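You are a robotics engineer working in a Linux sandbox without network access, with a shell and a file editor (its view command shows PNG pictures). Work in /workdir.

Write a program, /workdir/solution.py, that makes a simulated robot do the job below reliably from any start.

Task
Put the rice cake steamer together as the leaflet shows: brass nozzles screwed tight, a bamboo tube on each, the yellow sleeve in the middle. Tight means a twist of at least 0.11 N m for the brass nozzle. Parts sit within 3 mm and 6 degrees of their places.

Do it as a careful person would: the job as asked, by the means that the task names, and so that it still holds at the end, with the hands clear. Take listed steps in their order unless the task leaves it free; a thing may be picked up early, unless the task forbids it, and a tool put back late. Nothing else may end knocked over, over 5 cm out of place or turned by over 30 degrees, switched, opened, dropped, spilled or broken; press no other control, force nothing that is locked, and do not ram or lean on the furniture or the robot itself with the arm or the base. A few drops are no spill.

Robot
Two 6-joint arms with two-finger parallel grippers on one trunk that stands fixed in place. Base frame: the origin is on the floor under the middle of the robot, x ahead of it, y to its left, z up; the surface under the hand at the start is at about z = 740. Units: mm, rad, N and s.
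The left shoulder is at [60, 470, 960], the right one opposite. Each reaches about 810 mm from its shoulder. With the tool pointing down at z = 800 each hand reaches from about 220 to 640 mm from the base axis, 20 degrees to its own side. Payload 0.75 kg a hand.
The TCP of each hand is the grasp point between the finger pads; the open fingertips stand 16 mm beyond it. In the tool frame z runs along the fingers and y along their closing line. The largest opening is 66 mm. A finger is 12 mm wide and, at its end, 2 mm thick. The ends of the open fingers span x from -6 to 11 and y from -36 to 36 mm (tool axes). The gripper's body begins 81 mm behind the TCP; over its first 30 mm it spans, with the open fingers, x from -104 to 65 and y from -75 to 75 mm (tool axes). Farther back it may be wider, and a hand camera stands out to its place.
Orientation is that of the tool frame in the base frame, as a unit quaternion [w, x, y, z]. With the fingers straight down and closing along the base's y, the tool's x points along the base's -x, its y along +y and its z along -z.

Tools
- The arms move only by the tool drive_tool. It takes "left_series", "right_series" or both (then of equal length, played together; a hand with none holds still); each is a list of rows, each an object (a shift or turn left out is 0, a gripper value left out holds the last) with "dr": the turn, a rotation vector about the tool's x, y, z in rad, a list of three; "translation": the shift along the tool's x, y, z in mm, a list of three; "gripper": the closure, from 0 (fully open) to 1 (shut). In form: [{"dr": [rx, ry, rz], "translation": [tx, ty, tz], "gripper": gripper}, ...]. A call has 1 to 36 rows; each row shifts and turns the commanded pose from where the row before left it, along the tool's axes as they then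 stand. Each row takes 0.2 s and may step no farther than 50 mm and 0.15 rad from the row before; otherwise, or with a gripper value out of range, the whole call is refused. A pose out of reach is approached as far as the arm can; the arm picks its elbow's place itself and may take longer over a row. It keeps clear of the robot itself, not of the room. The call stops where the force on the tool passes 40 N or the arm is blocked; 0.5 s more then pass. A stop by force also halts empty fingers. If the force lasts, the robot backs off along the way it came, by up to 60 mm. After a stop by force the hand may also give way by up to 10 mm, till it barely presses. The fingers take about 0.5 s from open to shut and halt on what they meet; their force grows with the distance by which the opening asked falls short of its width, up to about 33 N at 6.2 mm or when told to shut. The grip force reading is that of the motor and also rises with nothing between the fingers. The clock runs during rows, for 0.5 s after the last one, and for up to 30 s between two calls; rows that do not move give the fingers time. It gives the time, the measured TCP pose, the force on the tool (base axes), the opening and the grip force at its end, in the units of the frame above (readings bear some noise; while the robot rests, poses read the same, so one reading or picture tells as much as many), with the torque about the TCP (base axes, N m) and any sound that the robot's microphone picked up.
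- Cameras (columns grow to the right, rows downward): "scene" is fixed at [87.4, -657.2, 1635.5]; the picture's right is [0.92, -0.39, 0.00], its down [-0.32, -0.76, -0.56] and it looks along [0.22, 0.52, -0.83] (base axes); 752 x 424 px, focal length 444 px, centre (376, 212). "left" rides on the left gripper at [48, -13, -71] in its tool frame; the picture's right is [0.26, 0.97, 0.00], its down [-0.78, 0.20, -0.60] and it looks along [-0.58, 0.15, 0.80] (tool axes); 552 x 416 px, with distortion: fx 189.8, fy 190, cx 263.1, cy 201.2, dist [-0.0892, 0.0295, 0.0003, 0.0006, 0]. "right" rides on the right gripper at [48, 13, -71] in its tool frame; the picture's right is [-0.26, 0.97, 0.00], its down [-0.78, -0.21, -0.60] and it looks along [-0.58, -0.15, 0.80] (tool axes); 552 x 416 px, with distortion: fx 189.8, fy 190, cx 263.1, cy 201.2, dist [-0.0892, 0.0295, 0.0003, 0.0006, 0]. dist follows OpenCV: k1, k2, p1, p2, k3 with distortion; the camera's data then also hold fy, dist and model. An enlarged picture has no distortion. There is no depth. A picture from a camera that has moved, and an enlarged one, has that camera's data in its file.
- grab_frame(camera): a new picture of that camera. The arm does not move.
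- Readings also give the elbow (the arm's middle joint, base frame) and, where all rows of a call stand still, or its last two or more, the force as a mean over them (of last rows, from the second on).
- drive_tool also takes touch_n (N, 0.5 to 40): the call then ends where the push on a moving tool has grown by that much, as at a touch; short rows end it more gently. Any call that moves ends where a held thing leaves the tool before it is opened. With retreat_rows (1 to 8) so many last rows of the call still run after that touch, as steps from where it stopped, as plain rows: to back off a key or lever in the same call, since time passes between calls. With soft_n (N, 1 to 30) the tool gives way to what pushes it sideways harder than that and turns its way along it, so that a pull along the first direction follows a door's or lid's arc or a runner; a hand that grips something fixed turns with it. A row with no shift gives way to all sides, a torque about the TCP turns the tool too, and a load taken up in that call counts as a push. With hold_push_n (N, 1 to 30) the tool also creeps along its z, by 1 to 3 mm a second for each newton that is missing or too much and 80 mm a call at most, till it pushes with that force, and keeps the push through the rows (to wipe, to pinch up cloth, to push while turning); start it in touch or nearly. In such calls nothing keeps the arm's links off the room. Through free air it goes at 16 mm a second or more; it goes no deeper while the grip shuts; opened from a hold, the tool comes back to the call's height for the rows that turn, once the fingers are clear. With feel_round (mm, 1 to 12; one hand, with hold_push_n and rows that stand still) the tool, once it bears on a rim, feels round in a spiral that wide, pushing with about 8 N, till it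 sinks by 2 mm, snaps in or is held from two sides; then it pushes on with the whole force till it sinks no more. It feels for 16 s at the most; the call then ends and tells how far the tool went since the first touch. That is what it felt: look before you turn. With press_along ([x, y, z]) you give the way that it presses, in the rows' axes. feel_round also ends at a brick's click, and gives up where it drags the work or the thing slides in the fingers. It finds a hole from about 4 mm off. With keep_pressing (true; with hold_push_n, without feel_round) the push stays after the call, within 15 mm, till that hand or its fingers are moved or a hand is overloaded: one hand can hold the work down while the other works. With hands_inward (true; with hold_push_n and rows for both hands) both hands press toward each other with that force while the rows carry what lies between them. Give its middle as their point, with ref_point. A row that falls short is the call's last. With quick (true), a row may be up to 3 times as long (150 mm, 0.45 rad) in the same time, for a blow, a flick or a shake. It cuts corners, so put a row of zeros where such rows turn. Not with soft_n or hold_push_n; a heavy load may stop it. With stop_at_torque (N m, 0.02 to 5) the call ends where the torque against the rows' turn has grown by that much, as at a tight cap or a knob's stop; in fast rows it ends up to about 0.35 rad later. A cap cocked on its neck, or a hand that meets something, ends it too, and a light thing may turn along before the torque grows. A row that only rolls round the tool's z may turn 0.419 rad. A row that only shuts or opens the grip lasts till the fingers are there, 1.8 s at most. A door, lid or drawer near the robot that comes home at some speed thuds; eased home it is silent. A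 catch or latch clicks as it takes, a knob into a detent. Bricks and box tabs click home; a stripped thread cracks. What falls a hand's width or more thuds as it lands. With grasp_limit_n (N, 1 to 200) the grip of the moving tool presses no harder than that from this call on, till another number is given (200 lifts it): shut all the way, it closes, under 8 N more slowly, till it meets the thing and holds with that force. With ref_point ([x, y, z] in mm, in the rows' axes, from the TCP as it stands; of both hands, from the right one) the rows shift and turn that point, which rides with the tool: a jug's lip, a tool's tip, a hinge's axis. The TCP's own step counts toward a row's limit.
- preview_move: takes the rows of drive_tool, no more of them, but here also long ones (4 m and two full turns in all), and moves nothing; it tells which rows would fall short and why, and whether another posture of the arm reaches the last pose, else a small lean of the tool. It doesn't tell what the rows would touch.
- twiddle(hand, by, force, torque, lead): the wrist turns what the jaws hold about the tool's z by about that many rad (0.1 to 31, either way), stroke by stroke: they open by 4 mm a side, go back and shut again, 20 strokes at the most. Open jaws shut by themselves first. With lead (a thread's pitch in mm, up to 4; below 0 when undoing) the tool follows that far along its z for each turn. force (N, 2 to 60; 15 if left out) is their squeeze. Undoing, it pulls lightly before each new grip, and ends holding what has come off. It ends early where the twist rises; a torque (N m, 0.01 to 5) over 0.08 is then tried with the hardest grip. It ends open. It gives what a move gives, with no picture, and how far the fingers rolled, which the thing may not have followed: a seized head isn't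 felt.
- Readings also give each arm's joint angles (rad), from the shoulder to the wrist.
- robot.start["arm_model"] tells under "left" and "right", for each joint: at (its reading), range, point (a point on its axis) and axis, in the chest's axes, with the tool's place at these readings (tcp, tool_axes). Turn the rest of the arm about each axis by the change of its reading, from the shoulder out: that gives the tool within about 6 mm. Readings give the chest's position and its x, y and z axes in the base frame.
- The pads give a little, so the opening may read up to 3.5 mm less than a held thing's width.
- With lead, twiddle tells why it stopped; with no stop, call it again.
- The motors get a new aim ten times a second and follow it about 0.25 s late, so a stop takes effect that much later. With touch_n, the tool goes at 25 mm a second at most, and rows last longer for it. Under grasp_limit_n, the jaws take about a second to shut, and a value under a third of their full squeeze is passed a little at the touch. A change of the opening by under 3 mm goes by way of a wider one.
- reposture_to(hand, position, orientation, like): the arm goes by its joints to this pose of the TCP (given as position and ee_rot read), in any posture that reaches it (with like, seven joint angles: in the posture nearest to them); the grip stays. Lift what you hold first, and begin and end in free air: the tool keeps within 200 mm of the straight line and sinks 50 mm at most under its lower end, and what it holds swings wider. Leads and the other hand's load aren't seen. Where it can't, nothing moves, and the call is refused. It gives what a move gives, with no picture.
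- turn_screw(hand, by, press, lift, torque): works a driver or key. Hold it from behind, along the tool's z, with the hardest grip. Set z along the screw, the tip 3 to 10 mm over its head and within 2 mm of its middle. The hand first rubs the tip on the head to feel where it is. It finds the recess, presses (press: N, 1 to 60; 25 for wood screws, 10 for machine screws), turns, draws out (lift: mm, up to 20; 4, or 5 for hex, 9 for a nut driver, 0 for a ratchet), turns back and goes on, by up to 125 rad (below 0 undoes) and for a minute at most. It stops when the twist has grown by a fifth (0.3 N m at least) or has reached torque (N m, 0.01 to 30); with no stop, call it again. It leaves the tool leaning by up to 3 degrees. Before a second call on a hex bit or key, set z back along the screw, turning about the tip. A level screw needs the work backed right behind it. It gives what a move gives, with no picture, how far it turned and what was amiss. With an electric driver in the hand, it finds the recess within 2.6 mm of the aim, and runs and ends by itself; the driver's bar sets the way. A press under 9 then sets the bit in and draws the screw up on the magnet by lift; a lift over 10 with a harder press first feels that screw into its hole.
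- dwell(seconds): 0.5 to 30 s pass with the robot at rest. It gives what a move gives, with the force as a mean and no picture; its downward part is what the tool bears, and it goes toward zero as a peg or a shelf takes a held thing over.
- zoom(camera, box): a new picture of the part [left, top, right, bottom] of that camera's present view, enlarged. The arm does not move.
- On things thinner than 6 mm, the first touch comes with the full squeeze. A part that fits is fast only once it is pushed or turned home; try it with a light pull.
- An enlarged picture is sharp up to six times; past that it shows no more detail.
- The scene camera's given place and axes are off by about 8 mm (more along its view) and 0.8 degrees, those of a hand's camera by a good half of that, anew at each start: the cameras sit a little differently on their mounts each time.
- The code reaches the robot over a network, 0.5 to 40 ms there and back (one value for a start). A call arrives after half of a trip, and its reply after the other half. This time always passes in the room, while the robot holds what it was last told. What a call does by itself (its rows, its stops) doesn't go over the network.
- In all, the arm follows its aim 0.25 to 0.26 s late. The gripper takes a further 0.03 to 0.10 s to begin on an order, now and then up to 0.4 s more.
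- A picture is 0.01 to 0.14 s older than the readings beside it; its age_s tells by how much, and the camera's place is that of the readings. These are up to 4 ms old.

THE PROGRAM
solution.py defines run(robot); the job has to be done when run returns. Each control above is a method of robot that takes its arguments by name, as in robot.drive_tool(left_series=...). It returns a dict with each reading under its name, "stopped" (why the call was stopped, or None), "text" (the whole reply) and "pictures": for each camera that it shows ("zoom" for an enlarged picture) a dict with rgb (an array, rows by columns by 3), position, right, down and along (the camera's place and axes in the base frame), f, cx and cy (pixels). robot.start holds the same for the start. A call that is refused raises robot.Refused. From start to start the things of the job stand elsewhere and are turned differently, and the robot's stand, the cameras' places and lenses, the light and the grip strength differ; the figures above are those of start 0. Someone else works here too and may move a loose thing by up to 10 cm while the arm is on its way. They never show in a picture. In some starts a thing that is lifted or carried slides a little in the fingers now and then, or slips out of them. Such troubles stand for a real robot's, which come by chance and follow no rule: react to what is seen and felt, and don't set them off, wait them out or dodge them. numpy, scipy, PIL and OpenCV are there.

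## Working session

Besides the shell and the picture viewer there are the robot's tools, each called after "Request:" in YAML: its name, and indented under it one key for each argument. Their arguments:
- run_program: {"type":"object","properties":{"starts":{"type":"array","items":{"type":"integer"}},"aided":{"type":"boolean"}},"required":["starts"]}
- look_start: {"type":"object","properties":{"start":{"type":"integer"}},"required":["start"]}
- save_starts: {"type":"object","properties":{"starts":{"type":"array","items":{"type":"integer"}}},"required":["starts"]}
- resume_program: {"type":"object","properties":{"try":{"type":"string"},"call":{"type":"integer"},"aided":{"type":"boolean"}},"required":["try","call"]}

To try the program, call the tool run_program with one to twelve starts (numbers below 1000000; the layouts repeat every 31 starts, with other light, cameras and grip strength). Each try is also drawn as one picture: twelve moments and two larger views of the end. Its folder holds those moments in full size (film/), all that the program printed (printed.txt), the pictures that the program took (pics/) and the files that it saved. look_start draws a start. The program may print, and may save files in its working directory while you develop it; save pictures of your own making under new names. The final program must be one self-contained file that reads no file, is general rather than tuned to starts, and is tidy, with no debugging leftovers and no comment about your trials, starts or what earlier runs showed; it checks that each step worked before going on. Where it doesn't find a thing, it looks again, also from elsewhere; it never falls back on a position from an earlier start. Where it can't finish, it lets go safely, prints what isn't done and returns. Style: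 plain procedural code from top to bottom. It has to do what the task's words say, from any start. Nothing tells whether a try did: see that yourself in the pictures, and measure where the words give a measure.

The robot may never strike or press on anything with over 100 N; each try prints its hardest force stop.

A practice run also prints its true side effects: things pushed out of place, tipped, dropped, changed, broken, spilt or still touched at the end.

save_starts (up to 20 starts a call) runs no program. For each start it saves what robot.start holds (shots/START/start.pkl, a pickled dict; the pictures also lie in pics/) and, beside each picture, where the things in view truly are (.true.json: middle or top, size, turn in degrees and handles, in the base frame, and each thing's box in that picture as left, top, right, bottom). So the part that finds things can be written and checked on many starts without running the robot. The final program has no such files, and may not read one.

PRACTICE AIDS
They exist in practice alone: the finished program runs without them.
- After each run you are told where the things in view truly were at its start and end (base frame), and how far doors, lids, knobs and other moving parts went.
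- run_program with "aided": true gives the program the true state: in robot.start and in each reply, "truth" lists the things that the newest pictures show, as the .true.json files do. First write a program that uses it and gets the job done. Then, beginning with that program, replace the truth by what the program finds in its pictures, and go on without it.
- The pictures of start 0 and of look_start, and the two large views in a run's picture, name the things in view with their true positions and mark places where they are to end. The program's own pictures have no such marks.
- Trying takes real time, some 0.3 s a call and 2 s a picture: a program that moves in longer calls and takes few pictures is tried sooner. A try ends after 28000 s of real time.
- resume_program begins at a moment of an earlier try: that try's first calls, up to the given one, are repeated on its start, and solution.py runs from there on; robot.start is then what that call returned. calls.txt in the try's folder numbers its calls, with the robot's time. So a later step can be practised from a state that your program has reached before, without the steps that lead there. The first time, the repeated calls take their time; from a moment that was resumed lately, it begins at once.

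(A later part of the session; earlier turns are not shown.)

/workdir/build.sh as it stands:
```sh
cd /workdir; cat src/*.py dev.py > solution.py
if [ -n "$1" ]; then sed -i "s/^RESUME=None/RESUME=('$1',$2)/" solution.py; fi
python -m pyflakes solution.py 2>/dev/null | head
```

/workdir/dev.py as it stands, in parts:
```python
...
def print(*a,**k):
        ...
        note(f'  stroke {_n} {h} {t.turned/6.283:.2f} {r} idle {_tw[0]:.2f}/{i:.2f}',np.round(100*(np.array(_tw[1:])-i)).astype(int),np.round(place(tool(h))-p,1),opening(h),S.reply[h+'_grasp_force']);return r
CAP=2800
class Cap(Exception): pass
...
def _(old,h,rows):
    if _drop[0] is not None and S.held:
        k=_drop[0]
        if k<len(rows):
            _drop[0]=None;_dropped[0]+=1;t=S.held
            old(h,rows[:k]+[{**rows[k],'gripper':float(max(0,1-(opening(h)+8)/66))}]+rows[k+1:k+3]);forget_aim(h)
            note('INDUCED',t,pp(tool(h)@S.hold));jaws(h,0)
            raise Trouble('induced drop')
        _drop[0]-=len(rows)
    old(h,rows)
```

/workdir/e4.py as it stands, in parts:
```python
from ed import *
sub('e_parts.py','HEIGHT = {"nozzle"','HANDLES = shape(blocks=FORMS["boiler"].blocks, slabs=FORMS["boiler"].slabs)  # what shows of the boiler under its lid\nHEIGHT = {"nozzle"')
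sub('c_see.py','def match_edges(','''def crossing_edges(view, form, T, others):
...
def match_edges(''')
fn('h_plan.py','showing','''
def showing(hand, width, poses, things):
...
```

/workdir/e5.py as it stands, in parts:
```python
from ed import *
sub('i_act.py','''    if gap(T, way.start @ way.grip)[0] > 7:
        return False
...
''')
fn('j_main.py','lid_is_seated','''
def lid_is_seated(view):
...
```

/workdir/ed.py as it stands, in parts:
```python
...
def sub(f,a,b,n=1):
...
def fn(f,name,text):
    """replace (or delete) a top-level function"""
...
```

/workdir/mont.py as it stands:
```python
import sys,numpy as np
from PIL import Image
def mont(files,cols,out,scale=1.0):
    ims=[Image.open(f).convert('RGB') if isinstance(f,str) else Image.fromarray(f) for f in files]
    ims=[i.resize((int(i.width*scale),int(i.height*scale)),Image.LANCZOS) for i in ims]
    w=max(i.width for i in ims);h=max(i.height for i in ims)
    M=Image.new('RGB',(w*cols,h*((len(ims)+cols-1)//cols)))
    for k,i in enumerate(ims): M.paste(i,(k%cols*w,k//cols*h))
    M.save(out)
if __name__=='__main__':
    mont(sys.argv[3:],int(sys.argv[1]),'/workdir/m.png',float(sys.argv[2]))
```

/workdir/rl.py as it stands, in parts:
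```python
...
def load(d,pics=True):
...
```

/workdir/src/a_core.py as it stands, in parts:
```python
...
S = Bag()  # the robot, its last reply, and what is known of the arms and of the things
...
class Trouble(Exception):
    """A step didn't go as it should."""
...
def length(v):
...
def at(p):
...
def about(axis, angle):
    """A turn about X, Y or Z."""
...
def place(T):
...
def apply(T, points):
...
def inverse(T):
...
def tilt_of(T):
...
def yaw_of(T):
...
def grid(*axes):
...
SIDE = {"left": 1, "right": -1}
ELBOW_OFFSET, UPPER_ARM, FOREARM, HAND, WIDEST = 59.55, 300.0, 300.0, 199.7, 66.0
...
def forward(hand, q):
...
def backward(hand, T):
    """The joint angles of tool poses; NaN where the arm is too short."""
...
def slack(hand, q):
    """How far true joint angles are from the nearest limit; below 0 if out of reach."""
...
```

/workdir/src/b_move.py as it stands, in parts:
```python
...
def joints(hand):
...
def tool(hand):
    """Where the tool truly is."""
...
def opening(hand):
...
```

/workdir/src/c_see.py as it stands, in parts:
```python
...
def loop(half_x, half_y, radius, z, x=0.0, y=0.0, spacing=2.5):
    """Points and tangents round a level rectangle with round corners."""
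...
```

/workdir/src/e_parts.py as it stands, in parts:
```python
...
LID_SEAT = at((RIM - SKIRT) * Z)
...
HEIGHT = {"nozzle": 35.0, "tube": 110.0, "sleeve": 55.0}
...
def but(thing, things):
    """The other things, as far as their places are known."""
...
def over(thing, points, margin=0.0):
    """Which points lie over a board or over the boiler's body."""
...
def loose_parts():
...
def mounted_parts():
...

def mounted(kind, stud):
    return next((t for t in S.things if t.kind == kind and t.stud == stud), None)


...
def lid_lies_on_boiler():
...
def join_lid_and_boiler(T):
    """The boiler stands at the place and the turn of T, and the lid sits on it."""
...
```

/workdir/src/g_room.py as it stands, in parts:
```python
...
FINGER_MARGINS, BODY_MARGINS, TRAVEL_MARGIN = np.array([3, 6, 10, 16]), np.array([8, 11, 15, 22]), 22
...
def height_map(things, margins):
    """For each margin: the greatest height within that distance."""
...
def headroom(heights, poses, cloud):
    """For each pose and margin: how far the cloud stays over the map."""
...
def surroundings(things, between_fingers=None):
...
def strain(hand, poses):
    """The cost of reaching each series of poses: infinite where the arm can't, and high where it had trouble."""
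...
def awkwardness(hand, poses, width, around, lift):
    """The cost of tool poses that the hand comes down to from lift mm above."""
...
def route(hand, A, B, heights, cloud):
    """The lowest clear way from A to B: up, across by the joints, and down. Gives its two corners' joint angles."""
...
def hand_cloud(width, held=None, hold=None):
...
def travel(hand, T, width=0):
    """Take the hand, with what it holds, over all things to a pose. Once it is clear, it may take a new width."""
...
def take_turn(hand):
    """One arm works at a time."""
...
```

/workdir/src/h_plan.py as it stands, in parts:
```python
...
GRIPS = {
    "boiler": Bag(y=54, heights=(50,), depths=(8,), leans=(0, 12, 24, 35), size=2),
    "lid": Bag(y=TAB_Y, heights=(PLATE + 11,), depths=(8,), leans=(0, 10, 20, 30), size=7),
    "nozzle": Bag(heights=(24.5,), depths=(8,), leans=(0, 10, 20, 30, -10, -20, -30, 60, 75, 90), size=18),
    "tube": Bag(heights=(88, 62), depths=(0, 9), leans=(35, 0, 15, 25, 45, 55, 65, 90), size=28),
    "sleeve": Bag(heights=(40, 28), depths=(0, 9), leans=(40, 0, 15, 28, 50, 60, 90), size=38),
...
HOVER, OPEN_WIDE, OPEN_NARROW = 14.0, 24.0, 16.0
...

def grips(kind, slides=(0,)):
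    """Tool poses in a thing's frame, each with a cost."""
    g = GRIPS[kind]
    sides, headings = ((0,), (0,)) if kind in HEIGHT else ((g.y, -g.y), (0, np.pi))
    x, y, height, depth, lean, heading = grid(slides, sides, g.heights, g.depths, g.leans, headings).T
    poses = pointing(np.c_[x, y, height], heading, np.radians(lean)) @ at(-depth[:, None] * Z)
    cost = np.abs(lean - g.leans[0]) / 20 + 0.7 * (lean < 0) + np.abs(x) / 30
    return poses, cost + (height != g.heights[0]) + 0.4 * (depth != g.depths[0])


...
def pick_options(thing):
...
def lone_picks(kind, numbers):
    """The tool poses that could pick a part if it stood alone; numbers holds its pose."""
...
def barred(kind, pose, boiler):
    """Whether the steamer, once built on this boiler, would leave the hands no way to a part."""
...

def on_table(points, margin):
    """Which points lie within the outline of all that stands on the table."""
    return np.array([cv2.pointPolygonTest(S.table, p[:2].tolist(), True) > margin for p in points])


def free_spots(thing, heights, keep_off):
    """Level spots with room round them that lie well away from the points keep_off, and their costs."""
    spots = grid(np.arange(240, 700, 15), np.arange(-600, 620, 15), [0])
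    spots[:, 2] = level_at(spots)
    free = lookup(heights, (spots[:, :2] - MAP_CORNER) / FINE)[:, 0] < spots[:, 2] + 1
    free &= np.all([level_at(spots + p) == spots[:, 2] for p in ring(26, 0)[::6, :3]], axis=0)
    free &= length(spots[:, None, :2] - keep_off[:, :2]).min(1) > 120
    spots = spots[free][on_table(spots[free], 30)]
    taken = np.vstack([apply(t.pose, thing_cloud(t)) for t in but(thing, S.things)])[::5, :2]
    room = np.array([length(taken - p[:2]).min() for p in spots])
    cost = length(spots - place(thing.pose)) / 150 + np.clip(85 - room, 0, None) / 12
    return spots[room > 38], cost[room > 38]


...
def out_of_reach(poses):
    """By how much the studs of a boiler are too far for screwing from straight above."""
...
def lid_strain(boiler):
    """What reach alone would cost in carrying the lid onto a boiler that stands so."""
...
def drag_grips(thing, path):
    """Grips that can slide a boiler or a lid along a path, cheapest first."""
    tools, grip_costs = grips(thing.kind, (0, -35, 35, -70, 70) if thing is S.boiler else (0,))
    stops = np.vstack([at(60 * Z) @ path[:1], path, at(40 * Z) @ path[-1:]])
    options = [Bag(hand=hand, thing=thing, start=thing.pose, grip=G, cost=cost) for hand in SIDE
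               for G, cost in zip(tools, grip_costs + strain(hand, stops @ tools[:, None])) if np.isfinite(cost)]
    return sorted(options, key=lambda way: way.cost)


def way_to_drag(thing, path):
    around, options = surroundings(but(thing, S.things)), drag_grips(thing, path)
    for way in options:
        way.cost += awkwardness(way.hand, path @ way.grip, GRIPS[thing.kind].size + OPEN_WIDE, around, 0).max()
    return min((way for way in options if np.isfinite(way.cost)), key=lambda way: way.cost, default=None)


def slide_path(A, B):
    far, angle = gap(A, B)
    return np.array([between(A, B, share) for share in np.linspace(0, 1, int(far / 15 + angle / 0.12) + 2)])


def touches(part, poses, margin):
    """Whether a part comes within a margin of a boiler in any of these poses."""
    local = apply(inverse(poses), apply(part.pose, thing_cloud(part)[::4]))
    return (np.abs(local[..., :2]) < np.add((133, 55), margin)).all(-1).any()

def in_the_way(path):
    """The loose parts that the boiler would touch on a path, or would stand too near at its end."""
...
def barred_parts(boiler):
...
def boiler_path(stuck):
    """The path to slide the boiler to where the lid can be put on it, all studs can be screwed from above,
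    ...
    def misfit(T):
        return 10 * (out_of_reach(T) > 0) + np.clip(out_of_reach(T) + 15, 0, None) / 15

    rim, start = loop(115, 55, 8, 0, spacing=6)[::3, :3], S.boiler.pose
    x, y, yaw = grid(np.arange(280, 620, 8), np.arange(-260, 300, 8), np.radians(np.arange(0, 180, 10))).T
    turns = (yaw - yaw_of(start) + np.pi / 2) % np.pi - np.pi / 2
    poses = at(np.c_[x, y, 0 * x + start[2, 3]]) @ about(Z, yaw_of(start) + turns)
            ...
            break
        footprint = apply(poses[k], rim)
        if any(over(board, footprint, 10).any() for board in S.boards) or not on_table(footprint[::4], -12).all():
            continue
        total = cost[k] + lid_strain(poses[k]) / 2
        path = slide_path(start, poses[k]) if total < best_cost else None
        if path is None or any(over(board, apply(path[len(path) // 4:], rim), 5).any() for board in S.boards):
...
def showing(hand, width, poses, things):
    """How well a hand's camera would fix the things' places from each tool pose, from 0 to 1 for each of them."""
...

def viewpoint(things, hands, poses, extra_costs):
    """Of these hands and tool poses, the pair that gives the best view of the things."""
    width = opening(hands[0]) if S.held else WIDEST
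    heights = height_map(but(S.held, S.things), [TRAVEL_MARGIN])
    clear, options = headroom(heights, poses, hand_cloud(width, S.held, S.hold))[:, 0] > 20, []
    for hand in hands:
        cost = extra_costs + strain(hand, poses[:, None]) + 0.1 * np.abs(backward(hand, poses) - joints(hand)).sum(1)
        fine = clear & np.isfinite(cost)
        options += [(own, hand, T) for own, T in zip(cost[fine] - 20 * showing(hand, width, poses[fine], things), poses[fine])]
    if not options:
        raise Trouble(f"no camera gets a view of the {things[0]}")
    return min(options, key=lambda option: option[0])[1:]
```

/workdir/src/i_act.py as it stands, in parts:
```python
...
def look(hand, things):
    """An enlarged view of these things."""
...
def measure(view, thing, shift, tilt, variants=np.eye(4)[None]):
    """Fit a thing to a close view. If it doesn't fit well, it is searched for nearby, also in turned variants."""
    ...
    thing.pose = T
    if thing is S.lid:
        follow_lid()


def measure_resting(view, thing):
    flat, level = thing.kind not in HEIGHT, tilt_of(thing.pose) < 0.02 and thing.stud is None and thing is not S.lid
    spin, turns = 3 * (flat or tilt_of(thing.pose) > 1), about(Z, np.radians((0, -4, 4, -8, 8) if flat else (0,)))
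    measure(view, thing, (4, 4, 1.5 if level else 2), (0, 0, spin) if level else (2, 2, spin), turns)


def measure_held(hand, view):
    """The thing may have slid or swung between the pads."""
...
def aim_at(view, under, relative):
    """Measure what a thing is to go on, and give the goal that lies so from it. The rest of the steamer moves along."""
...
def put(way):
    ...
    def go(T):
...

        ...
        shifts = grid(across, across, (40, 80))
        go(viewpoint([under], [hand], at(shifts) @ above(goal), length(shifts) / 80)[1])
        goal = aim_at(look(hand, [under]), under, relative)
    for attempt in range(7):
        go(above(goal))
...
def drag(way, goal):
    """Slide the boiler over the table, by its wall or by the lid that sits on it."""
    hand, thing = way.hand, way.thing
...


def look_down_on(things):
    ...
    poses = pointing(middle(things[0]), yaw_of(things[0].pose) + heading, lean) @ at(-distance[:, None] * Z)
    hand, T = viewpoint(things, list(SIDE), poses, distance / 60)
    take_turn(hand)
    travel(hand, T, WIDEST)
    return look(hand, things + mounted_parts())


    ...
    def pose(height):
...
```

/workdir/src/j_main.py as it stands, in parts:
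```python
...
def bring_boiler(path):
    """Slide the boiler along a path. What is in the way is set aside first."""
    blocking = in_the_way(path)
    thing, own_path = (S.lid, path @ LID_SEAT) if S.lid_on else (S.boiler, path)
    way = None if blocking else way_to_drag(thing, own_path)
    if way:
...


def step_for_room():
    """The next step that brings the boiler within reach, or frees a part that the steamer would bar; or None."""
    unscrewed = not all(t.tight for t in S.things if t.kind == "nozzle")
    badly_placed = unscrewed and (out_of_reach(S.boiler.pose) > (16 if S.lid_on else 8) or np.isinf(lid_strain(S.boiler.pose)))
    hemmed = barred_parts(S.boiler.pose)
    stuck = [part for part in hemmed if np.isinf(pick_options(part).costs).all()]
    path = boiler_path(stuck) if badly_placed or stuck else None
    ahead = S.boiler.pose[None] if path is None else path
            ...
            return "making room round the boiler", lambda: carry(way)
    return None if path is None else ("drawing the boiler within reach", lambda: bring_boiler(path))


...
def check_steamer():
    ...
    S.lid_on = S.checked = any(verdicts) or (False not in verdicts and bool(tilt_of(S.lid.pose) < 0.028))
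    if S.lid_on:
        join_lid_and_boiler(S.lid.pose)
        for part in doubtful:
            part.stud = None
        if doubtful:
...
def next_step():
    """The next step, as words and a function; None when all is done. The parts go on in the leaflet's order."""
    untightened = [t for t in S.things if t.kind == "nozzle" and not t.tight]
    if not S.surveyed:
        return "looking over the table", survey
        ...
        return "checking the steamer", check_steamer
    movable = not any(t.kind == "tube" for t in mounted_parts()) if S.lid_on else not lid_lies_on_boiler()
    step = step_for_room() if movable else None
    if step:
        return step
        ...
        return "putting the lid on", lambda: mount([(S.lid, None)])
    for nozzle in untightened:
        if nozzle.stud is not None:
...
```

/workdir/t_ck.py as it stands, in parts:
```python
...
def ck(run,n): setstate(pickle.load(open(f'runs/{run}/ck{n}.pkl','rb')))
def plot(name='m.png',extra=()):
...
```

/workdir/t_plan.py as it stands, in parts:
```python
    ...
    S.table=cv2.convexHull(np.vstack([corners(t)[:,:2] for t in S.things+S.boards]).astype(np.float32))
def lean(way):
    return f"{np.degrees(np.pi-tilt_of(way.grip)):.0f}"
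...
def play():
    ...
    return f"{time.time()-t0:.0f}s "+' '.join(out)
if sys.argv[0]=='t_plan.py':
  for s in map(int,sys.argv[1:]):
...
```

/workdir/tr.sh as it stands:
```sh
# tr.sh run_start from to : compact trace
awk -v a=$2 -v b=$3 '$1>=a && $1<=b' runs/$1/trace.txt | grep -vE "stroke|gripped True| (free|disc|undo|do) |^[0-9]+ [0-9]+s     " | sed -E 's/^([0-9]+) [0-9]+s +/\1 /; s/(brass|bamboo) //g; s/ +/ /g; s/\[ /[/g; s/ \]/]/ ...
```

```bash
cd /workdir && cat t_ck.py | head -40; python mont.py 3 0.9 runs/028_start41/d0974*.jpg runs/028_start41/d1072*.jpg runs/028_start45/d0517*.jpg; sh tr.sh 028_start41 1140 1200 | head; sh tr.sh 028_start32 1010 1060 | grep -E "grasp|meas|lower" | head
```

```text
exec(open('off.py').read())
def setstate(d):
    al=[]
    for v in d.pop('all'): t=Thing(v['kind'],v['colour']);vars(t).update(v);al.append(t)
    vars(S).update(d);S.things,S.boards=al[:-2],al[-2:];S.boiler,S.lid=al[:2];S.held=None;S.surveyed=True
    for a in S.arm.values(): vars(a).setdefault('shunned',[]);vars(a).setdefault('idle_twists',[])
    vars(S).setdefault('troubles',0);vars(S).setdefault('hand','left')
def ck(run,n): setstate(pickle.load(open(f'runs/{run}/ck{n}.pkl','rb')))
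def plot(name='m.png',extra=()):
    im=np.full((700,1300,3),255,np.uint8)
    def px(p): return np.c_[650-p[:,1],850-p[:,0]].astype(np.int32)
    for t in S.boards+but(None,S.things):
        col={'red':(0,0,255),'green':(0,160,0),'yellow':(0,200,255),'brass':(0,100,150),'bamboo':(100,180,200)}.get(t.colour,(0,0,0))
        for pc in solids(t.form): cv2.polylines(im,[cv2.convexHull(px(apply(t.pose,pc)))],True,col,1+(t.kind in HEIGHT))
    for c in S.clutter: cv2.polylines(im,[cv2.convexHull(px(c))],True,(200,0,200),1)
    for h in SIDE: cv2.circle(im,tuple(int(v) for v in px(shoulder(h)[None])[0]),572,(200,200,200),1)
    for c in extra:
        for u in px(c): cv2.circle(im,tuple(int(v) for v in u),1,(255,0,0),-1)
    cv2.imwrite(name,im)
1145 SURVEY 7 [[0.2,0.1,0.0,-0.8,-0.0,0.0],[-0.6,-0.3,-0.1,1.7,-1.2,-1.7]]
1145 STEP checking the steamer lid 3.0
1148 meas lid [440.4 -39.1 798.3] z[0.3 0.1] yaw-87 d [-1.1 -0.3 2.] 0.68 TRUE [441,-39,811] 93 T0
1148 seated True 1.5 0.3 [440.7 -40.5 740.] yaw-87 TRUE [441,-39,772] -87 T0
1148 in place tube True 0.69 TRUE [438,31,875] 124 T0
1148 in place tube True 0.62 TRUE [441,-40,875] 94 T0
1148 in place nozzle True 0.63 TRUE [445,-109,826] 32 T0
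1148 STEP tubes on lid 0.0
1148 grasp right tube lean 65 cost 5.6 [629.7 -390.9 754.7] z[-56.5 -9.4] yaw97 to [444.1 -109. 821.] yaw60
1155 meas tube [520.5 -409.5 754.5] z[56.5 9.4] yaw9 d [-0.8 -0.6 0.4] 0.77 TRUE [575,-399,754] -80 T90
1022 meas lid [370.8 21.5 796.2] z[-0.3 0.] yaw78 d [-0.8 1.2 1.4] 0.71 TRUE [372,21,811] -102 T0
1022 grasp right tube lean 65 cost 9.3 [479.9 -39.3 755.3] z[23.7 -52.2] yaw114 to [510. -45. 740.] yaw90
1027 meas tube [480.4 -40.4 754.] z[23.3 -52.4] yaw114 d [0.5 -1.2 -1.3] 0.75 TRUE [502,-90,754] -156 T90
1042 meas tube [510.7 -42.3 758.4] z[-0. -0.6] yaw89 d [-1.2 0.7 -0.6] 0.82 TRUE [512,-42,814] -77 T177
1049 lowered 0.0 in 5 at entry 0.9 end 0.9 [0.6,0.4,3.5]
1053 meas tube [510.7 -43.6 740.3] yaw0 d [-0. 1.9 0.3] 0.83 TRUE [512,-42,795] -77 T180
1053 grasp right tube lean 35 cost 0.1 [510.7 -43.6 740.] yaw60 to [356.9 -47.1 821.] yaw70
1058 meas tube [511.6 -42.3 741.] yaw0 d [0.9 1.3 1.] 0.71 TRUE [512,-42,795] -77 T180
```

View /workdir/m.png

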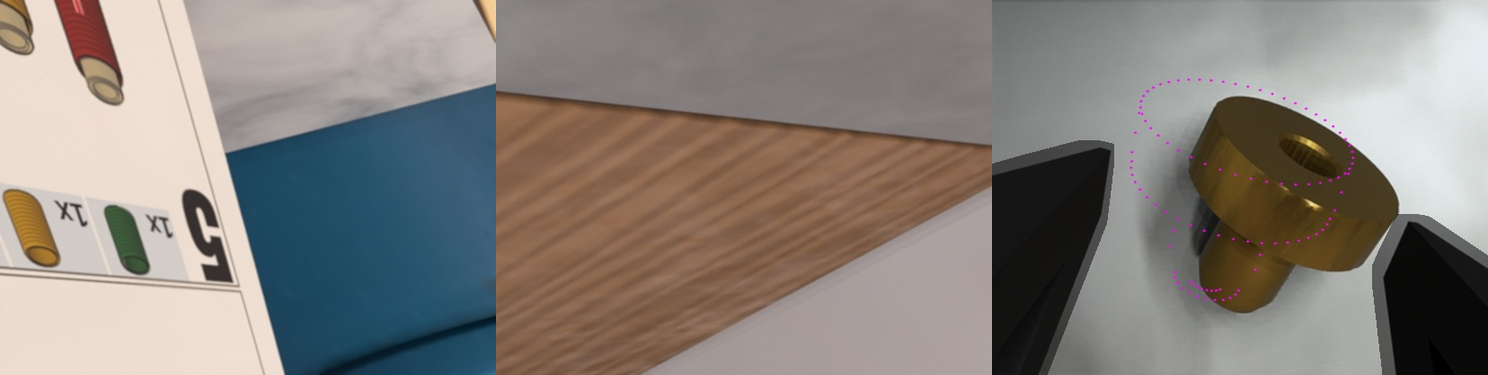

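```bash
cd /workdir && cat > t_route.py <<'EOF'
exec(open('t_ck.py').read())
run='028_start32';ck(run,931);L=load(run,False);S.reply=L[930][2] if 'left_opening' in L[930][2] else L[931][2]
got=[]
def carry(way): got.append(way)
next_step()[1]();way=got[0];hand=way.hand;thing=way.thing
S.reply=L[941][2];S.held=thing;S.hold=inverse(way.grip)
heights = height_map(but(S.held, S.things), [TRAVEL_MARGIN]);cloud=hand_cloud(opening(hand), S.held, S.hold)
above=at((way.entry + HOVER) * Z) @ way.goal @ inverse(S.hold)
print('plan',route(hand,way.start@way.grip,way.goal@way.grip,heights,cloud) is not None,'actual',route(hand,tool(hand),above,heights,cloud) is not None)
print('sight',showing(hand, opening(hand), above[None], [way.under]))
across = np.arange(-120, 121, 30);shifts = grid(across, across, (40, 80))
h,T=viewpoint([way.under], [hand], at(shifts) @ above, length(shifts) / 80);print(place(T-above),showing(hand,opening(hand),T[None],[way.under]),route(hand,tool(hand),T,heights,cloud) is not None)
for T in (tool(hand),way.start@way.grip,above):
    q = backward(hand, at(np.arange(0, 280, 14)[:, None] * Z) @ T);print(slack(hand,q).round(2),headroom(heights, forward(hand, q), cloud)[:, 0].round())
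print(backward(hand,tool(hand)),backward(hand,above))
EOF
python t_route.py
```

```text
plan True actual True
sight [0.]
[-60.  90.  40.] [0.75] False
[ 0.14  0.17  0.19  0.21  0.24  0.25  0.27  0.29  0.3   0.31  0.32  0.33  0.33  0.29  0.23  0.16  0.07 -0.08 -1.   -1.  ] [-10.   4.  18.  32.  46.  60.  74.  88. 102. 116. 130. 144. 158. 172. 186. 200. 214. 228.  nan  nan]
[ 0.14  0.16  0.19  0.21  0.23  0.25  0.27  0.29  0.3   0.31  0.32  0.33  0.33  0.29  0.23  0.16  0.07 -0.08 -1.   -1.  ] [-10.   4.  18.  32.  46.  60.  74.  88. 102. 116. 130. 144. 158. 172. 186. 200. 214. 228.  nan  nan]
[ 0.5   0.52  0.54  0.56  0.55  0.54  0.52  0.5   0.48  0.46  0.45  0.43  0.41  0.38  0.36  0.34  0.28  0.17  0.01 -1.  ] [ 18.  32.  46.  60.  74.  88. 102. 116. 130. 144. 158. 172. 186. 200. 214. 228. 242. 256. 270.  nan]
[0.5  1.03 0.96 0.48 1.16 1.47] [ 1.33  0.66  1.33 -1.13  1.48  2.  ]/workdir/src/c_see.py:32: RuntimeWarning: invalid value encountered in cast
  u, v = np.rint(pixels[..., 0]).astype(int), np.rint(pixels[..., 1]).astype(int)
```

```bash
cd /workdir && cat > e6.py <<'EOF'
from ed import *
fn('h_plan.py','viewpoint','''
def viewpoint(things, hands, poses, extra_costs):
    """Of these hands and tool poses, the pair that gives the best view of the things; None if none gives any."""
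    width = opening(hands[0]) if S.held else WIDEST
    heights, cloud = height_map(but(S.held, S.things), [TRAVEL_MARGIN]), hand_cloud(width, S.held, S.hold)
    clear, options = headroom(heights, poses, cloud)[:, 0] > 20, []
    for hand in hands:
        cost = extra_costs + strain(hand, poses[:, None]) + 0.1 * np.abs(backward(hand, poses) - joints(hand)).sum(1)
        fine = np.flatnonzero(clear & np.isfinite(cost))
        options += [Bag(hand=hand, pose=poses[k], cost=cost[k] - 20 * shown)
                    for k, shown in zip(fine, showing(hand, width, poses[fine], things)) if shown > 0.15]
    options = sorted(options, key=lambda option: option.cost)[:20]
    return next((o for o in options if route(o.hand, tool(o.hand), o.pose, heights, cloud)), None)
''')
sub('i_act.py','''        go(viewpoint([under], [hand], at(shifts) @ above(goal), length(shifts) / 80)[1])
        goal = aim_at(look(hand, [under]), under, relative)
''','''        outlook = viewpoint([under], [hand], at(shifts) @ above(goal), length(shifts) / 80)
        if outlook:
            go(outlook.pose)
            goal = aim_at(look(hand, [under]), under, relative)
''')
sub('i_act.py','''    hand, T = viewpoint(things, list(SIDE), poses, distance / 60)
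    take_turn(hand)
    travel(hand, T, WIDEST)
    return look(hand, things + mounted_parts())
''','''    outlook = viewpoint(things, list(SIDE), poses, distance / 60)
    if outlook is None:
        raise Trouble(f"no camera gets a view of the {things[0]}")
    take_turn(outlook.hand)
    travel(outlook.hand, outlook.pose, WIDEST)
    return look(outlook.hand, things + mounted_parts())
''')
fn('i_act.py','measure_resting','''
def measure_resting(view, thing):
    flat, lying = thing.kind not in HEIGHT, tilt_of(thing.pose) > 1
    level = tilt_of(thing.pose) < 0.02 and thing.stud is None and thing is not S.lid
    spin, turns = 3 * (flat or lying), (0, -4, 4, -8, 8) if flat else (0, -12, 12, -24, 24, -36, 36) if lying else (0,)
    measure(view, thing, (4, 4, 1.5 if level else 2), (0, 0, spin) if level else (2, 2, spin), about(Z, np.radians(turns)))
''')
sub('h_plan.py','''def grips(kind, slides=(0,)):
    """Tool poses in a thing's frame, each with a cost."""
    g = GRIPS[kind]
    sides, headings = ((0,), (0,)) if kind in HEIGHT''','''def grips(kind, slides=(0,), headings=(0,)):
    """Tool poses in a thing's frame, each with a cost."""
    g = GRIPS[kind]
    sides, headings = ((0,), headings) if kind in HEIGHT''')
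sub('h_plan.py','''    """Grips that can slide a boiler or a lid along a path, cheapest first."""
    tools, grip_costs = grips(thing.kind, (0, -35, 35, -70, 70) if thing is S.boiler else (0,))
''','''    """Grips that can slide a thing along a path, cheapest first."""
    slides = (0, -35, 35, -70, 70) if thing is S.boiler else (0,)
    tools, grip_costs = grips(thing.kind, slides, np.radians(range(0, 360, 30)))
''')
fn('h_plan.py','way_to_drag','''
def way_to_drag(thing, path):
    others, options, width = but(thing, S.things), drag_grips(thing, path), GRIPS[thing.kind].size + OPEN_WIDE
    stages = (path[:1], surroundings(others)), (path, surroundings([t for t in others if t.stud is None]))
    for way in options:
        way.cost += max(awkwardness(way.hand, poses @ way.grip, width, around, 0).max() for poses, around in stages)
    return min((way for way in options if np.isfinite(way.cost)), key=lambda way: way.cost, default=None)


def steamer_handle():
    """What the boiler is slid by. Tubes keep the hand from the lid's tabs; the middle stud's part can't turn the boiler."""
    if not S.lid_on:
        return S.boiler
    tubes = [t for t in mounted_parts() if t.kind == "tube"]
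    return (mounted("tube", 1) or mounted("nozzle", 1)) if tubes else S.lid
''')
sub('h_plan.py','''        return 10 * (out_of_reach(T) > 0) + np.clip(out_of_reach(T) + 15, 0, None) / 15

    rim, start = loop(115, 55, 8, 0, spacing=6)[::3, :3], S.boiler.pose
    x, y, yaw = grid(np.arange(280, 620, 8), np.arange(-260, 300, 8), np.radians(np.arange(0, 180, 10))).T
''','''        return bool(untightened()) * (10 * (out_of_reach(T) > 0) + np.clip(out_of_reach(T) + 15, 0, None) / 15)

    rim, start = loop(115, 55, 8, 0, spacing=6)[::3, :3], S.boiler.pose
    yaws = [yaw_of(start) % np.pi] if steamer_handle().kind in HEIGHT else np.radians(np.arange(0, 180, 10))
    x, y, yaw = grid(np.arange(280, 620, 8), np.arange(-260, 300, 8), yaws).T
''')
sub('e_parts.py','def mounted(kind, stud):','''def untightened():
    return [t for t in S.things if t.kind == "nozzle" and not t.tight]


def mounted(kind, stud):''')
sub('j_main.py','''    blocking = in_the_way(path)
    thing, own_path = (S.lid, path @ LID_SEAT) if S.lid_on else (S.boiler, path)
''','''    blocking, thing = in_the_way(path), steamer_handle()
    own_path = path @ inverse(S.boiler.pose) @ thing.pose
''')
sub('j_main.py','''    unscrewed = not all(t.tight for t in S.things if t.kind == "nozzle")
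    badly_placed = unscrewed and (out_of_reach(S.boiler.pose) > (16 if S.lid_on else 8) or np.isinf(lid_strain(S.boiler.pose)))
    hemmed = barred_parts(S.boiler.pose)
    stuck = [part for part in hemmed if np.isinf(pick_options(part).costs).all()]
''','''    too_far = untightened() and out_of_reach(S.boiler.pose) > (16 if S.lid_on else 8)
    badly_placed = too_far or np.isinf(lid_strain(S.boiler.pose))
    stuck = [part for part in barred_parts(S.boiler.pose) if np.isinf(pick_options(part).costs).all()]
''')
sub('j_main.py','''    untightened = [t for t in S.things if t.kind == "nozzle" and not t.tight]
''','')
sub('j_main.py','''    movable = not any(t.kind == "tube" for t in mounted_parts()) if S.lid_on else not lid_lies_on_boiler()
    step = step_for_room() if movable else None
''','''    step = step_for_room() if S.lid_on or not lid_lies_on_boiler() else None
''')
sub('j_main.py','for nozzle in untightened:','for nozzle in untightened():')
sub('j_main.py','"drawing the boiler within reach"','"sliding the boiler"')
sub('i_act.py','"""Slide the boiler over the table, by its wall or by the lid that sits on it."""','"""Slide the boiler over the table, by its wall or by a thing that sits on it."""')
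sub('i_act.py','''    if thing is S.lid:
        join_lid_and_boiler(thing.pose)
        S.checked = False
''','''    if S.lid_on:
        join_lid_and_boiler(thing.pose)
        S.checked = False
''')
EOF
python e6.py; sed -i "s/;jaws(h,0)$/;S.held=None/" dev.py; sed -i 's/^DROPS=4/DROPS=0/' dev.py; sh build.sh; grep -n -E "INDUCED|no hand" runs/028_start34/trace.txt | head -6; ls runs/028_start34/ck* | sed 's/.*ck//; s/.pkl//' | sort -n | tr '\n' ' '
```

```text
60:297 396s INDUCED brass nozzle [390.9  22.3 861.2] z[-0.7 -0.9] yaw-119.2
90:402 545s INDUCED brass nozzle [391.   17.8 840.3] z[-0.4  0.8] yaw59.8
154:769 995s INDUCED bamboo tube [385.2  21.3 878.1] z[-0.3  0. ] yaw9.9
179:855 1124s INDUCED bamboo tube [435.3  20.3 872.7] z[ 6.6 -2.3] yaw-8.7
209:952 1266s PRINT While putting the tubes on: no hand gets at the bamboo tube.
230:1022 1366s PRINT While putting the tubes on: no hand gets at the bamboo tube.
0 61 88 109 143 148 175 284 300 362 365 390 405 466 469 584 611 720 752 772 834 837 858 919 922 952 955 1019 1022 1024 1084 1087 1089 1149 1156 1158 1218 1221 1223 1285 1297 1299 1362 1365 1367 1427 1434 1436 1496 1499 1501 1561 1577 1579 1640 1646 
```

```bash
cd /workdir && cat > t_at.py <<'EOF'
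# plan on from a checkpoint
exec(open('t_ck.py').read())
_src=open('t_plan.py').read()
exec(_src[_src.index('def lean('):_src.index("if sys.argv[0]")])
def drag(way,goal):
    way.thing.pose=goal;out.append(f"{way.hand[0].upper()}:drag {way.thing.kind} {lean(way)}>{place(goal)[:2].astype(int)}y{np.degrees(yaw_of(goal))%180:.0f}({way.cost:.1f})")
    if S.lid_on: join_lid_and_boiler(goal)
if sys.argv[0]=='t_at.py':
    ck(sys.argv[1],int(sys.argv[2]));plot();print(play())
EOF
python t_at.py 028_start34 952; sh build.sh 028_start34 952
```

```text
6s FAIL no hand gets at the bamboo tube
```

```bash
cd /workdir && cat > t_x.py <<'EOF'
exec(open('t_at.py').read())
ck('028_start34',952)
for t in S.things: print(t,t.stud,place(t.pose).round(),np.degrees(tilt_of(t.pose)).round())
print([str(t) for t in barred_parts(S.boiler.pose)])
stuck=[part for part in barred_parts(S.boiler.pose) if np.isinf(pick_options(part).costs).all()];print(stuck)
t=[t for t in loose_parts() if t.kind=='tube'][0];print(np.isfinite(pick_options(t).costs).sum(),len(lone_picks(t.kind,tuple(t.pose.flat))))
p=boiler_path([t]);print(p if p is None else place(p[-1]))
for dx in (-30,-50,-70): print(dx,barred(t.kind,t.pose,at([dx,0,0])@S.boiler.pose),[over(b,apply(at([dx,0,0])@S.boiler.pose,loop(115, 55, 8, 0, spacing=6)[::3, :3]),10).any() for b in S.boards])
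EOF
python t_x.py
```

```text
boiler None [384.  22. 740.] 0.0
lid None [384.  22. 797.] 0.0
red sleeve None [ 282. -303.  740.] 0.0
green sleeve None [ 471. -412.  740.] 0.0
yellow sleeve None [ 397. -336.  750.] 0.0
bamboo tube None [465.  39. 755.] 91.0
bamboo tube 2 [371.  91. 821.] 0.0
bamboo tube 1 [384.  22. 821.] 0.0
brass nozzle 1 [384.  22. 809.] 0.0
brass nozzle 2 [371.  91. 809.] 0.0
brass nozzle 0 [397. -47. 809.] 0.0
['bamboo tube']
[<__main__.Thing object at 0x7f68573672f0>]
0 25
None
-30 False [np.False_, np.False_]
-50 False [np.False_, np.False_]
-70 False [np.False_, np.False_]
```

View /workdir/m.png

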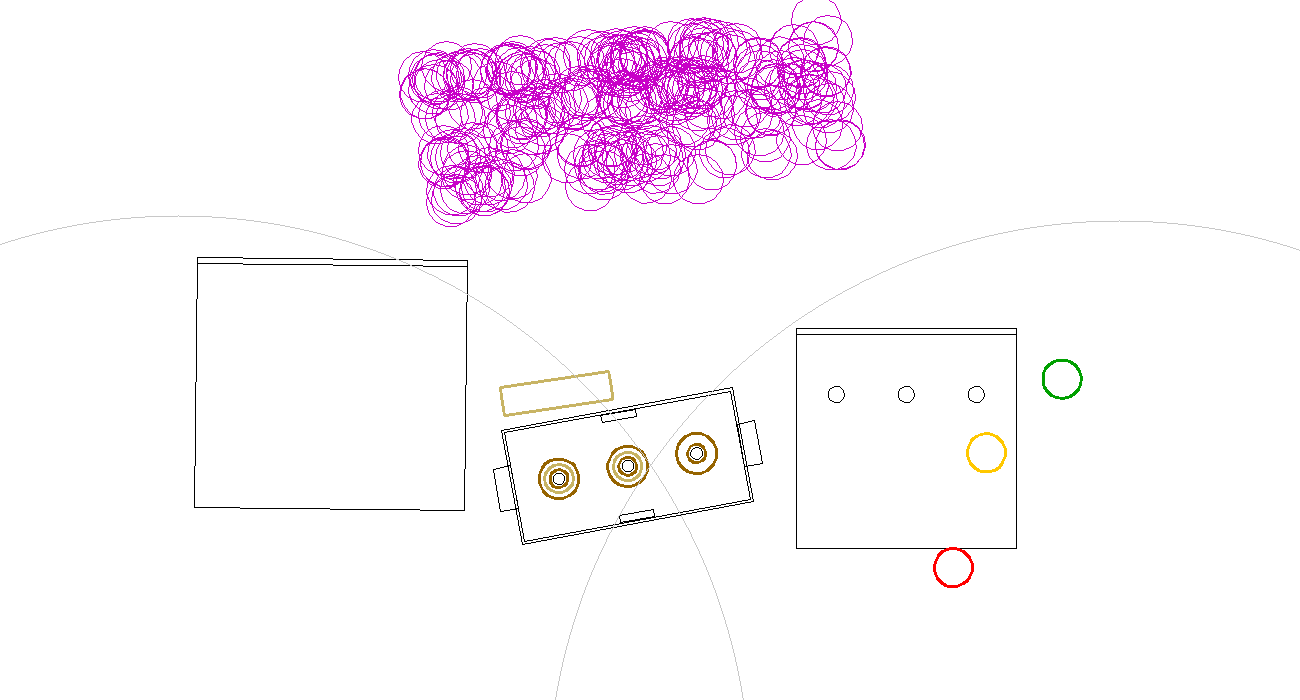

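```bash
cd /workdir && cat > e7.py <<'EOF'
from ed import *
fn('h_plan.py','on_table','''
def inset(points):
    """How far points lie within the outline of all that stood on the table at first."""
    return np.array([cv2.pointPolygonTest(S.table, p[:2].tolist(), True) for p in points])
''')
sub('h_plan.py','spots = spots[free][on_table(spots[free], 30)]','spots = spots[free][inset(spots[free]) > 30]')
sub('h_plan.py','''        if any(over(board, footprint, 10).any() for board in S.boards) or not on_table(footprint[::4], -12).all():
            continue
        total = cost[k] + lid_strain(poses[k]) / 2
''','''        overhang = -inset(footprint[::4]).min()
        if any(over(board, footprint, 10).any() for board in S.boards) or overhang > (48 if stuck else 12):
            continue
        total = cost[k] + lid_strain(poses[k]) / 2 + max(0, overhang - 12) / 15
''')
EOF
python e7.py; python t_at.py 028_start34 952; python - <<'EOF'
import json,glob
# nearest x of any thing per start
for s in range(16):
    th=[t for c in ['scene','left','right'] for t in json.load(open(f'/workdir/shots/{s}/pics/000_{c}.true.json'))['things']]
    print(s,min((t['centre'][0],t['centre'][1]) for t in th),end='; ')
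print({t['name'] for t in th})
EOF
```

```text
14s R:drag tube 35>[360 -12]y100(0.1) L:t65(4.6) R:s40(0.6) R:s60(4.2) R:s40(4.4)
0 (255.0, -321.0); 1 (309.0, 190.0); 2 (273.0, 273.0); 3 (281.0, -303.0); 4 (378.0, 137.0); 5 (313.0, 243.0); 6 (273.0, -15.0); 7 (313.0, -108.0); 8 (304.0, -342.0); 9 (323.0, 376.0); 10 (262.0, -241.0); 11 (316.0, -185.0); 12 (270.0, 409.0); 13 (326.0, 125.0); 14 (313.0, -59.0); 15 (325.0, 227.0); {'nozzle board', 'green rattan sleeve', 'steamer boiler', 'brass nozzle', 'bamboo tube', 'red rattan sleeve', 'yellow rattan sleeve', 'steamer lid', 'tube board'}
```

```bash
cd /workdir && sed -i 's/^CAP=2800/CAP=2400/' dev.py; sh build.sh 028_start34 952
```

```text
(no output)
```

Request:
resume_program:
  try: "028_start34"
  call: 952
  aided: true

```text
start 34: the program ran to its end; ended at 2404 s after 672 calls; force stops 0; side effects: none; picture: runs/029_start34/film.png
truly, at the start (base frame, mm): steamer boiler middle [439.0, 24.0, 772.0], turned -94.0 degrees; steamer lid middle [505.0, 319.0, 764.0], turned -91.0 degrees; bamboo tube middle [538.0, -207.0, 795.0], turned -56.0 degrees; red rattan sleeve middle [281.0, -303.0, 767.0], turned 20.0 degrees; bamboo tube middle [588.0, 50.0, 795.0], turned 98.0 degrees; yellow rattan sleeve middle [396.0, -335.0, 777.0], turned -116.0 degrees; bamboo tube middle [311.0, -167.0, 805.0], turned -64.0 degrees; green rattan sleeve middle [470.0, -411.0, 767.0], turned -134.0 degrees; brass nozzle middle [359.0, 354.0, 767.0], turned 6.0 degrees; brass nozzle middle [329.0, 24.0, 757.0], turned 56.0 degrees; brass nozzle middle [315.0, -97.0, 757.0], turned -10.0 degrees; tube board middle [410.0, -255.0, 756.0], turned -90.0 degrees; nozzle board middle [465.0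, 320.0, 756.0], turned -91.0 degrees
truly, at the end (base frame, mm): steamer boiler middle [415.0, 23.0, 772.0], turned -93.0 degrees; steamer lid middle [416.0, 22.0, 811.0], turned -93.0 degrees; bamboo tube middle [372.0, 91.0, 863.0], turned 18.0 degrees; red rattan sleeve middle [281.0, -303.0, 767.0], turned 20.0 degrees; bamboo tube middle [541.0, 56.0, 754.0], turned 85.0 degrees; yellow rattan sleeve middle [396.0, -335.0, 777.0], turned -116.0 degrees; bamboo tube middle [428.0, 12.0, 834.0], turned -16.0 degrees; green rattan sleeve middle [470.0, -411.0, 767.0], turned -134.0 degrees; brass nozzle middle [428.0, -12.0, 825.0], turned -97.0 degrees; brass nozzle middle [412.0, -48.0, 826.0], turned 3.0 degrees; brass nozzle middle [420.0, 92.0, 830.0], turned -85.0 degrees; tube board middle [410.0, -255.0, 756.0], turned -90.0 degrees; nozzle board middle [465.0, 320.0, 756.0], turned -91.0 degrees; red tea towel middle [452.0, -746.0, 762.0]
While sliding the boiler: the bamboo tube isn't seen where it should be.
While checking the steamer: the lid isn't seen where it should be.
While putting the lid on: the lid isn't seen where it should be.
While sliding the boiler: the boiler isn't seen where it should be.
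While putting the lid on: the lid isn't seen where it should be.
While sliding the boiler: the boiler isn't seen where it should be.
While putting the lid on: the lid isn't seen where it should be.
While looking over the table: the lid isn't found.
While sliding the boiler: the boiler isn't seen where it should be.
While putting the lid on: the lid isn't seen where it should be.
CAP the lid isn't on, a red sleeve isn't on, a green sleeve isn't on, a yellow sleeve isn't on, a bamboo tube isn't on
time 2404 cpu 283 MB 262
```

```bash
cd /workdir; head -42 runs/029_start34/trace.txt | sed -E 's/^([0-9]+) [0-9]+s +/\1 /; s/(brass|bamboo) //g; s/ +/ /g; s/\[ /[/g; s/ \]/]/g; s/z\[-?0\. -?0\.\] //g' | cut -c1-150; python mont.py 3 0.9 $(ls runs/029_start34/d*.jpg | head -3)
```

```text
952 STEP sliding the boiler cpu 2 lid 0.0
952 grasp right tube lean 35 cost 0.1 [383.8 22.2 821.] yaw100.4 to 
958 meas tube [383.8 22.2 821.] yaw100.4 d [0. 0. 0.] 0.28 TRUE [428, 12, 834] -16 T79
958 PRINT While sliding the boiler: the tube isn't seen where it should be.
961 STEP looking over the table cpu 3 lid 0.0
1024 SURVEY 5 [[-0.8, -0.2, 0.0, 2.4, 1.0, -1.8], [0.6, 0.1, -0.1, -2.0, -0.6, 0.0]]
1024 boiler None [383.8 22.2 740.] yaw100.4
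1024 lid None [383.8 22.2 797.] yaw100.4
1024 red sleeve None [282.4 -303.7 740.] yaw0.0
1024 green sleeve None [470.7 -412.3 740.] yaw-0.0
1024 yellow sleeve None [396.5 -336.2 750.] yaw0.0
1024 tube None [487.3 58.6 754.1] z[57.1 -4.8] yaw-4.6
1024 tube 2 [371.1 91. 821.] yaw100.4
1024 tube 1 [383.8 22.2 821.] yaw100.4
1024 nozzle 1 [383.8 22.2 809.] yaw100.4
1024 nozzle 2 [371.1 91. 809.] yaw100.4
1024 nozzle 0 [396.5 -46.7 809.] yaw100.4
1024 STEP checking the steamer cpu 23 lid 0.0
1027 meas lid [383.8 22.2 797.] yaw100.4 d [0. 0. 0.] 0.17 TRUE [416, 22, 811] -93 T0
1027 PRINT While checking the steamer: the lid isn't seen where it should be.
1029 STEP looking over the table cpu 24 lid 0.0
1089 SURVEY 6 [[-0.8, -0.2, 0.0, 2.4, 1.0, -1.8], [0.6, 0.1, -0.1, -2.0, -0.6, 0.0]]
1089 boiler None [331.6 35.7 740.] yaw68.4
1089 lid None [331.6 35.7 870.8] z[34.5 -25.1] yaw68.4
1089 red sleeve None [282.3 -304.2 740.] yaw0.0
1089 green sleeve None [470.2 -413.1 740.] yaw-0.0
1089 yellow sleeve None [395.9 -336.9 750.] yaw0.0
1089 tube None [597.5 48.4 755.5] z[-57. 6.2] yaw-6.2
1089 tube 2 [370.8 87.8 905.7] z[34.5 -25.1] yaw68.4
1089 tube 1 [346. 25.1 886.9] z[34.5 -25.1] yaw68.4
1089 nozzle 1 [338.8 30.4 878.8] z[34.5 -25.1] yaw68.4
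1089 nozzle 2 [363.6 93.1 897.7] z[34.5 -25.1] yaw68.4
1089 nozzle 0 [314. -32.3 860.] z[34.5 -25.1] yaw68.4
1089 STEP putting the lid on cpu 45 
1089 grasp right lid lean 0 cost 5.2 [340.5 30.8 875.4] z[25.6 -23.8] yaw68.4 to [331.6 35.7 797.] yaw68.4
1094 meas lid [331.6 35.7 870.8] z[34.5 -25.1] yaw68.4 d [0. 0. 0.] 0.18 TRUE [416, 22, 811] -93 T0
1094 PRINT While putting the lid on: the lid isn't seen where it should be.
1097 STEP looking over the table cpu 45 
1159 SURVEY 7 [[-0.8, -0.2, 0.0, 2.4, 1.0, -1.8], [0.6, 0.1, -0.1, -2.0, -0.6, 0.0]]
1159 boiler None [331.6 35.7 740.] yaw68.4
1159 lid None [426.5 -587.7 911.9] z[-31.3 -41.7] yaw128.2
1159 red sleeve None [282.2 -303.7 740.] yaw0.0
```

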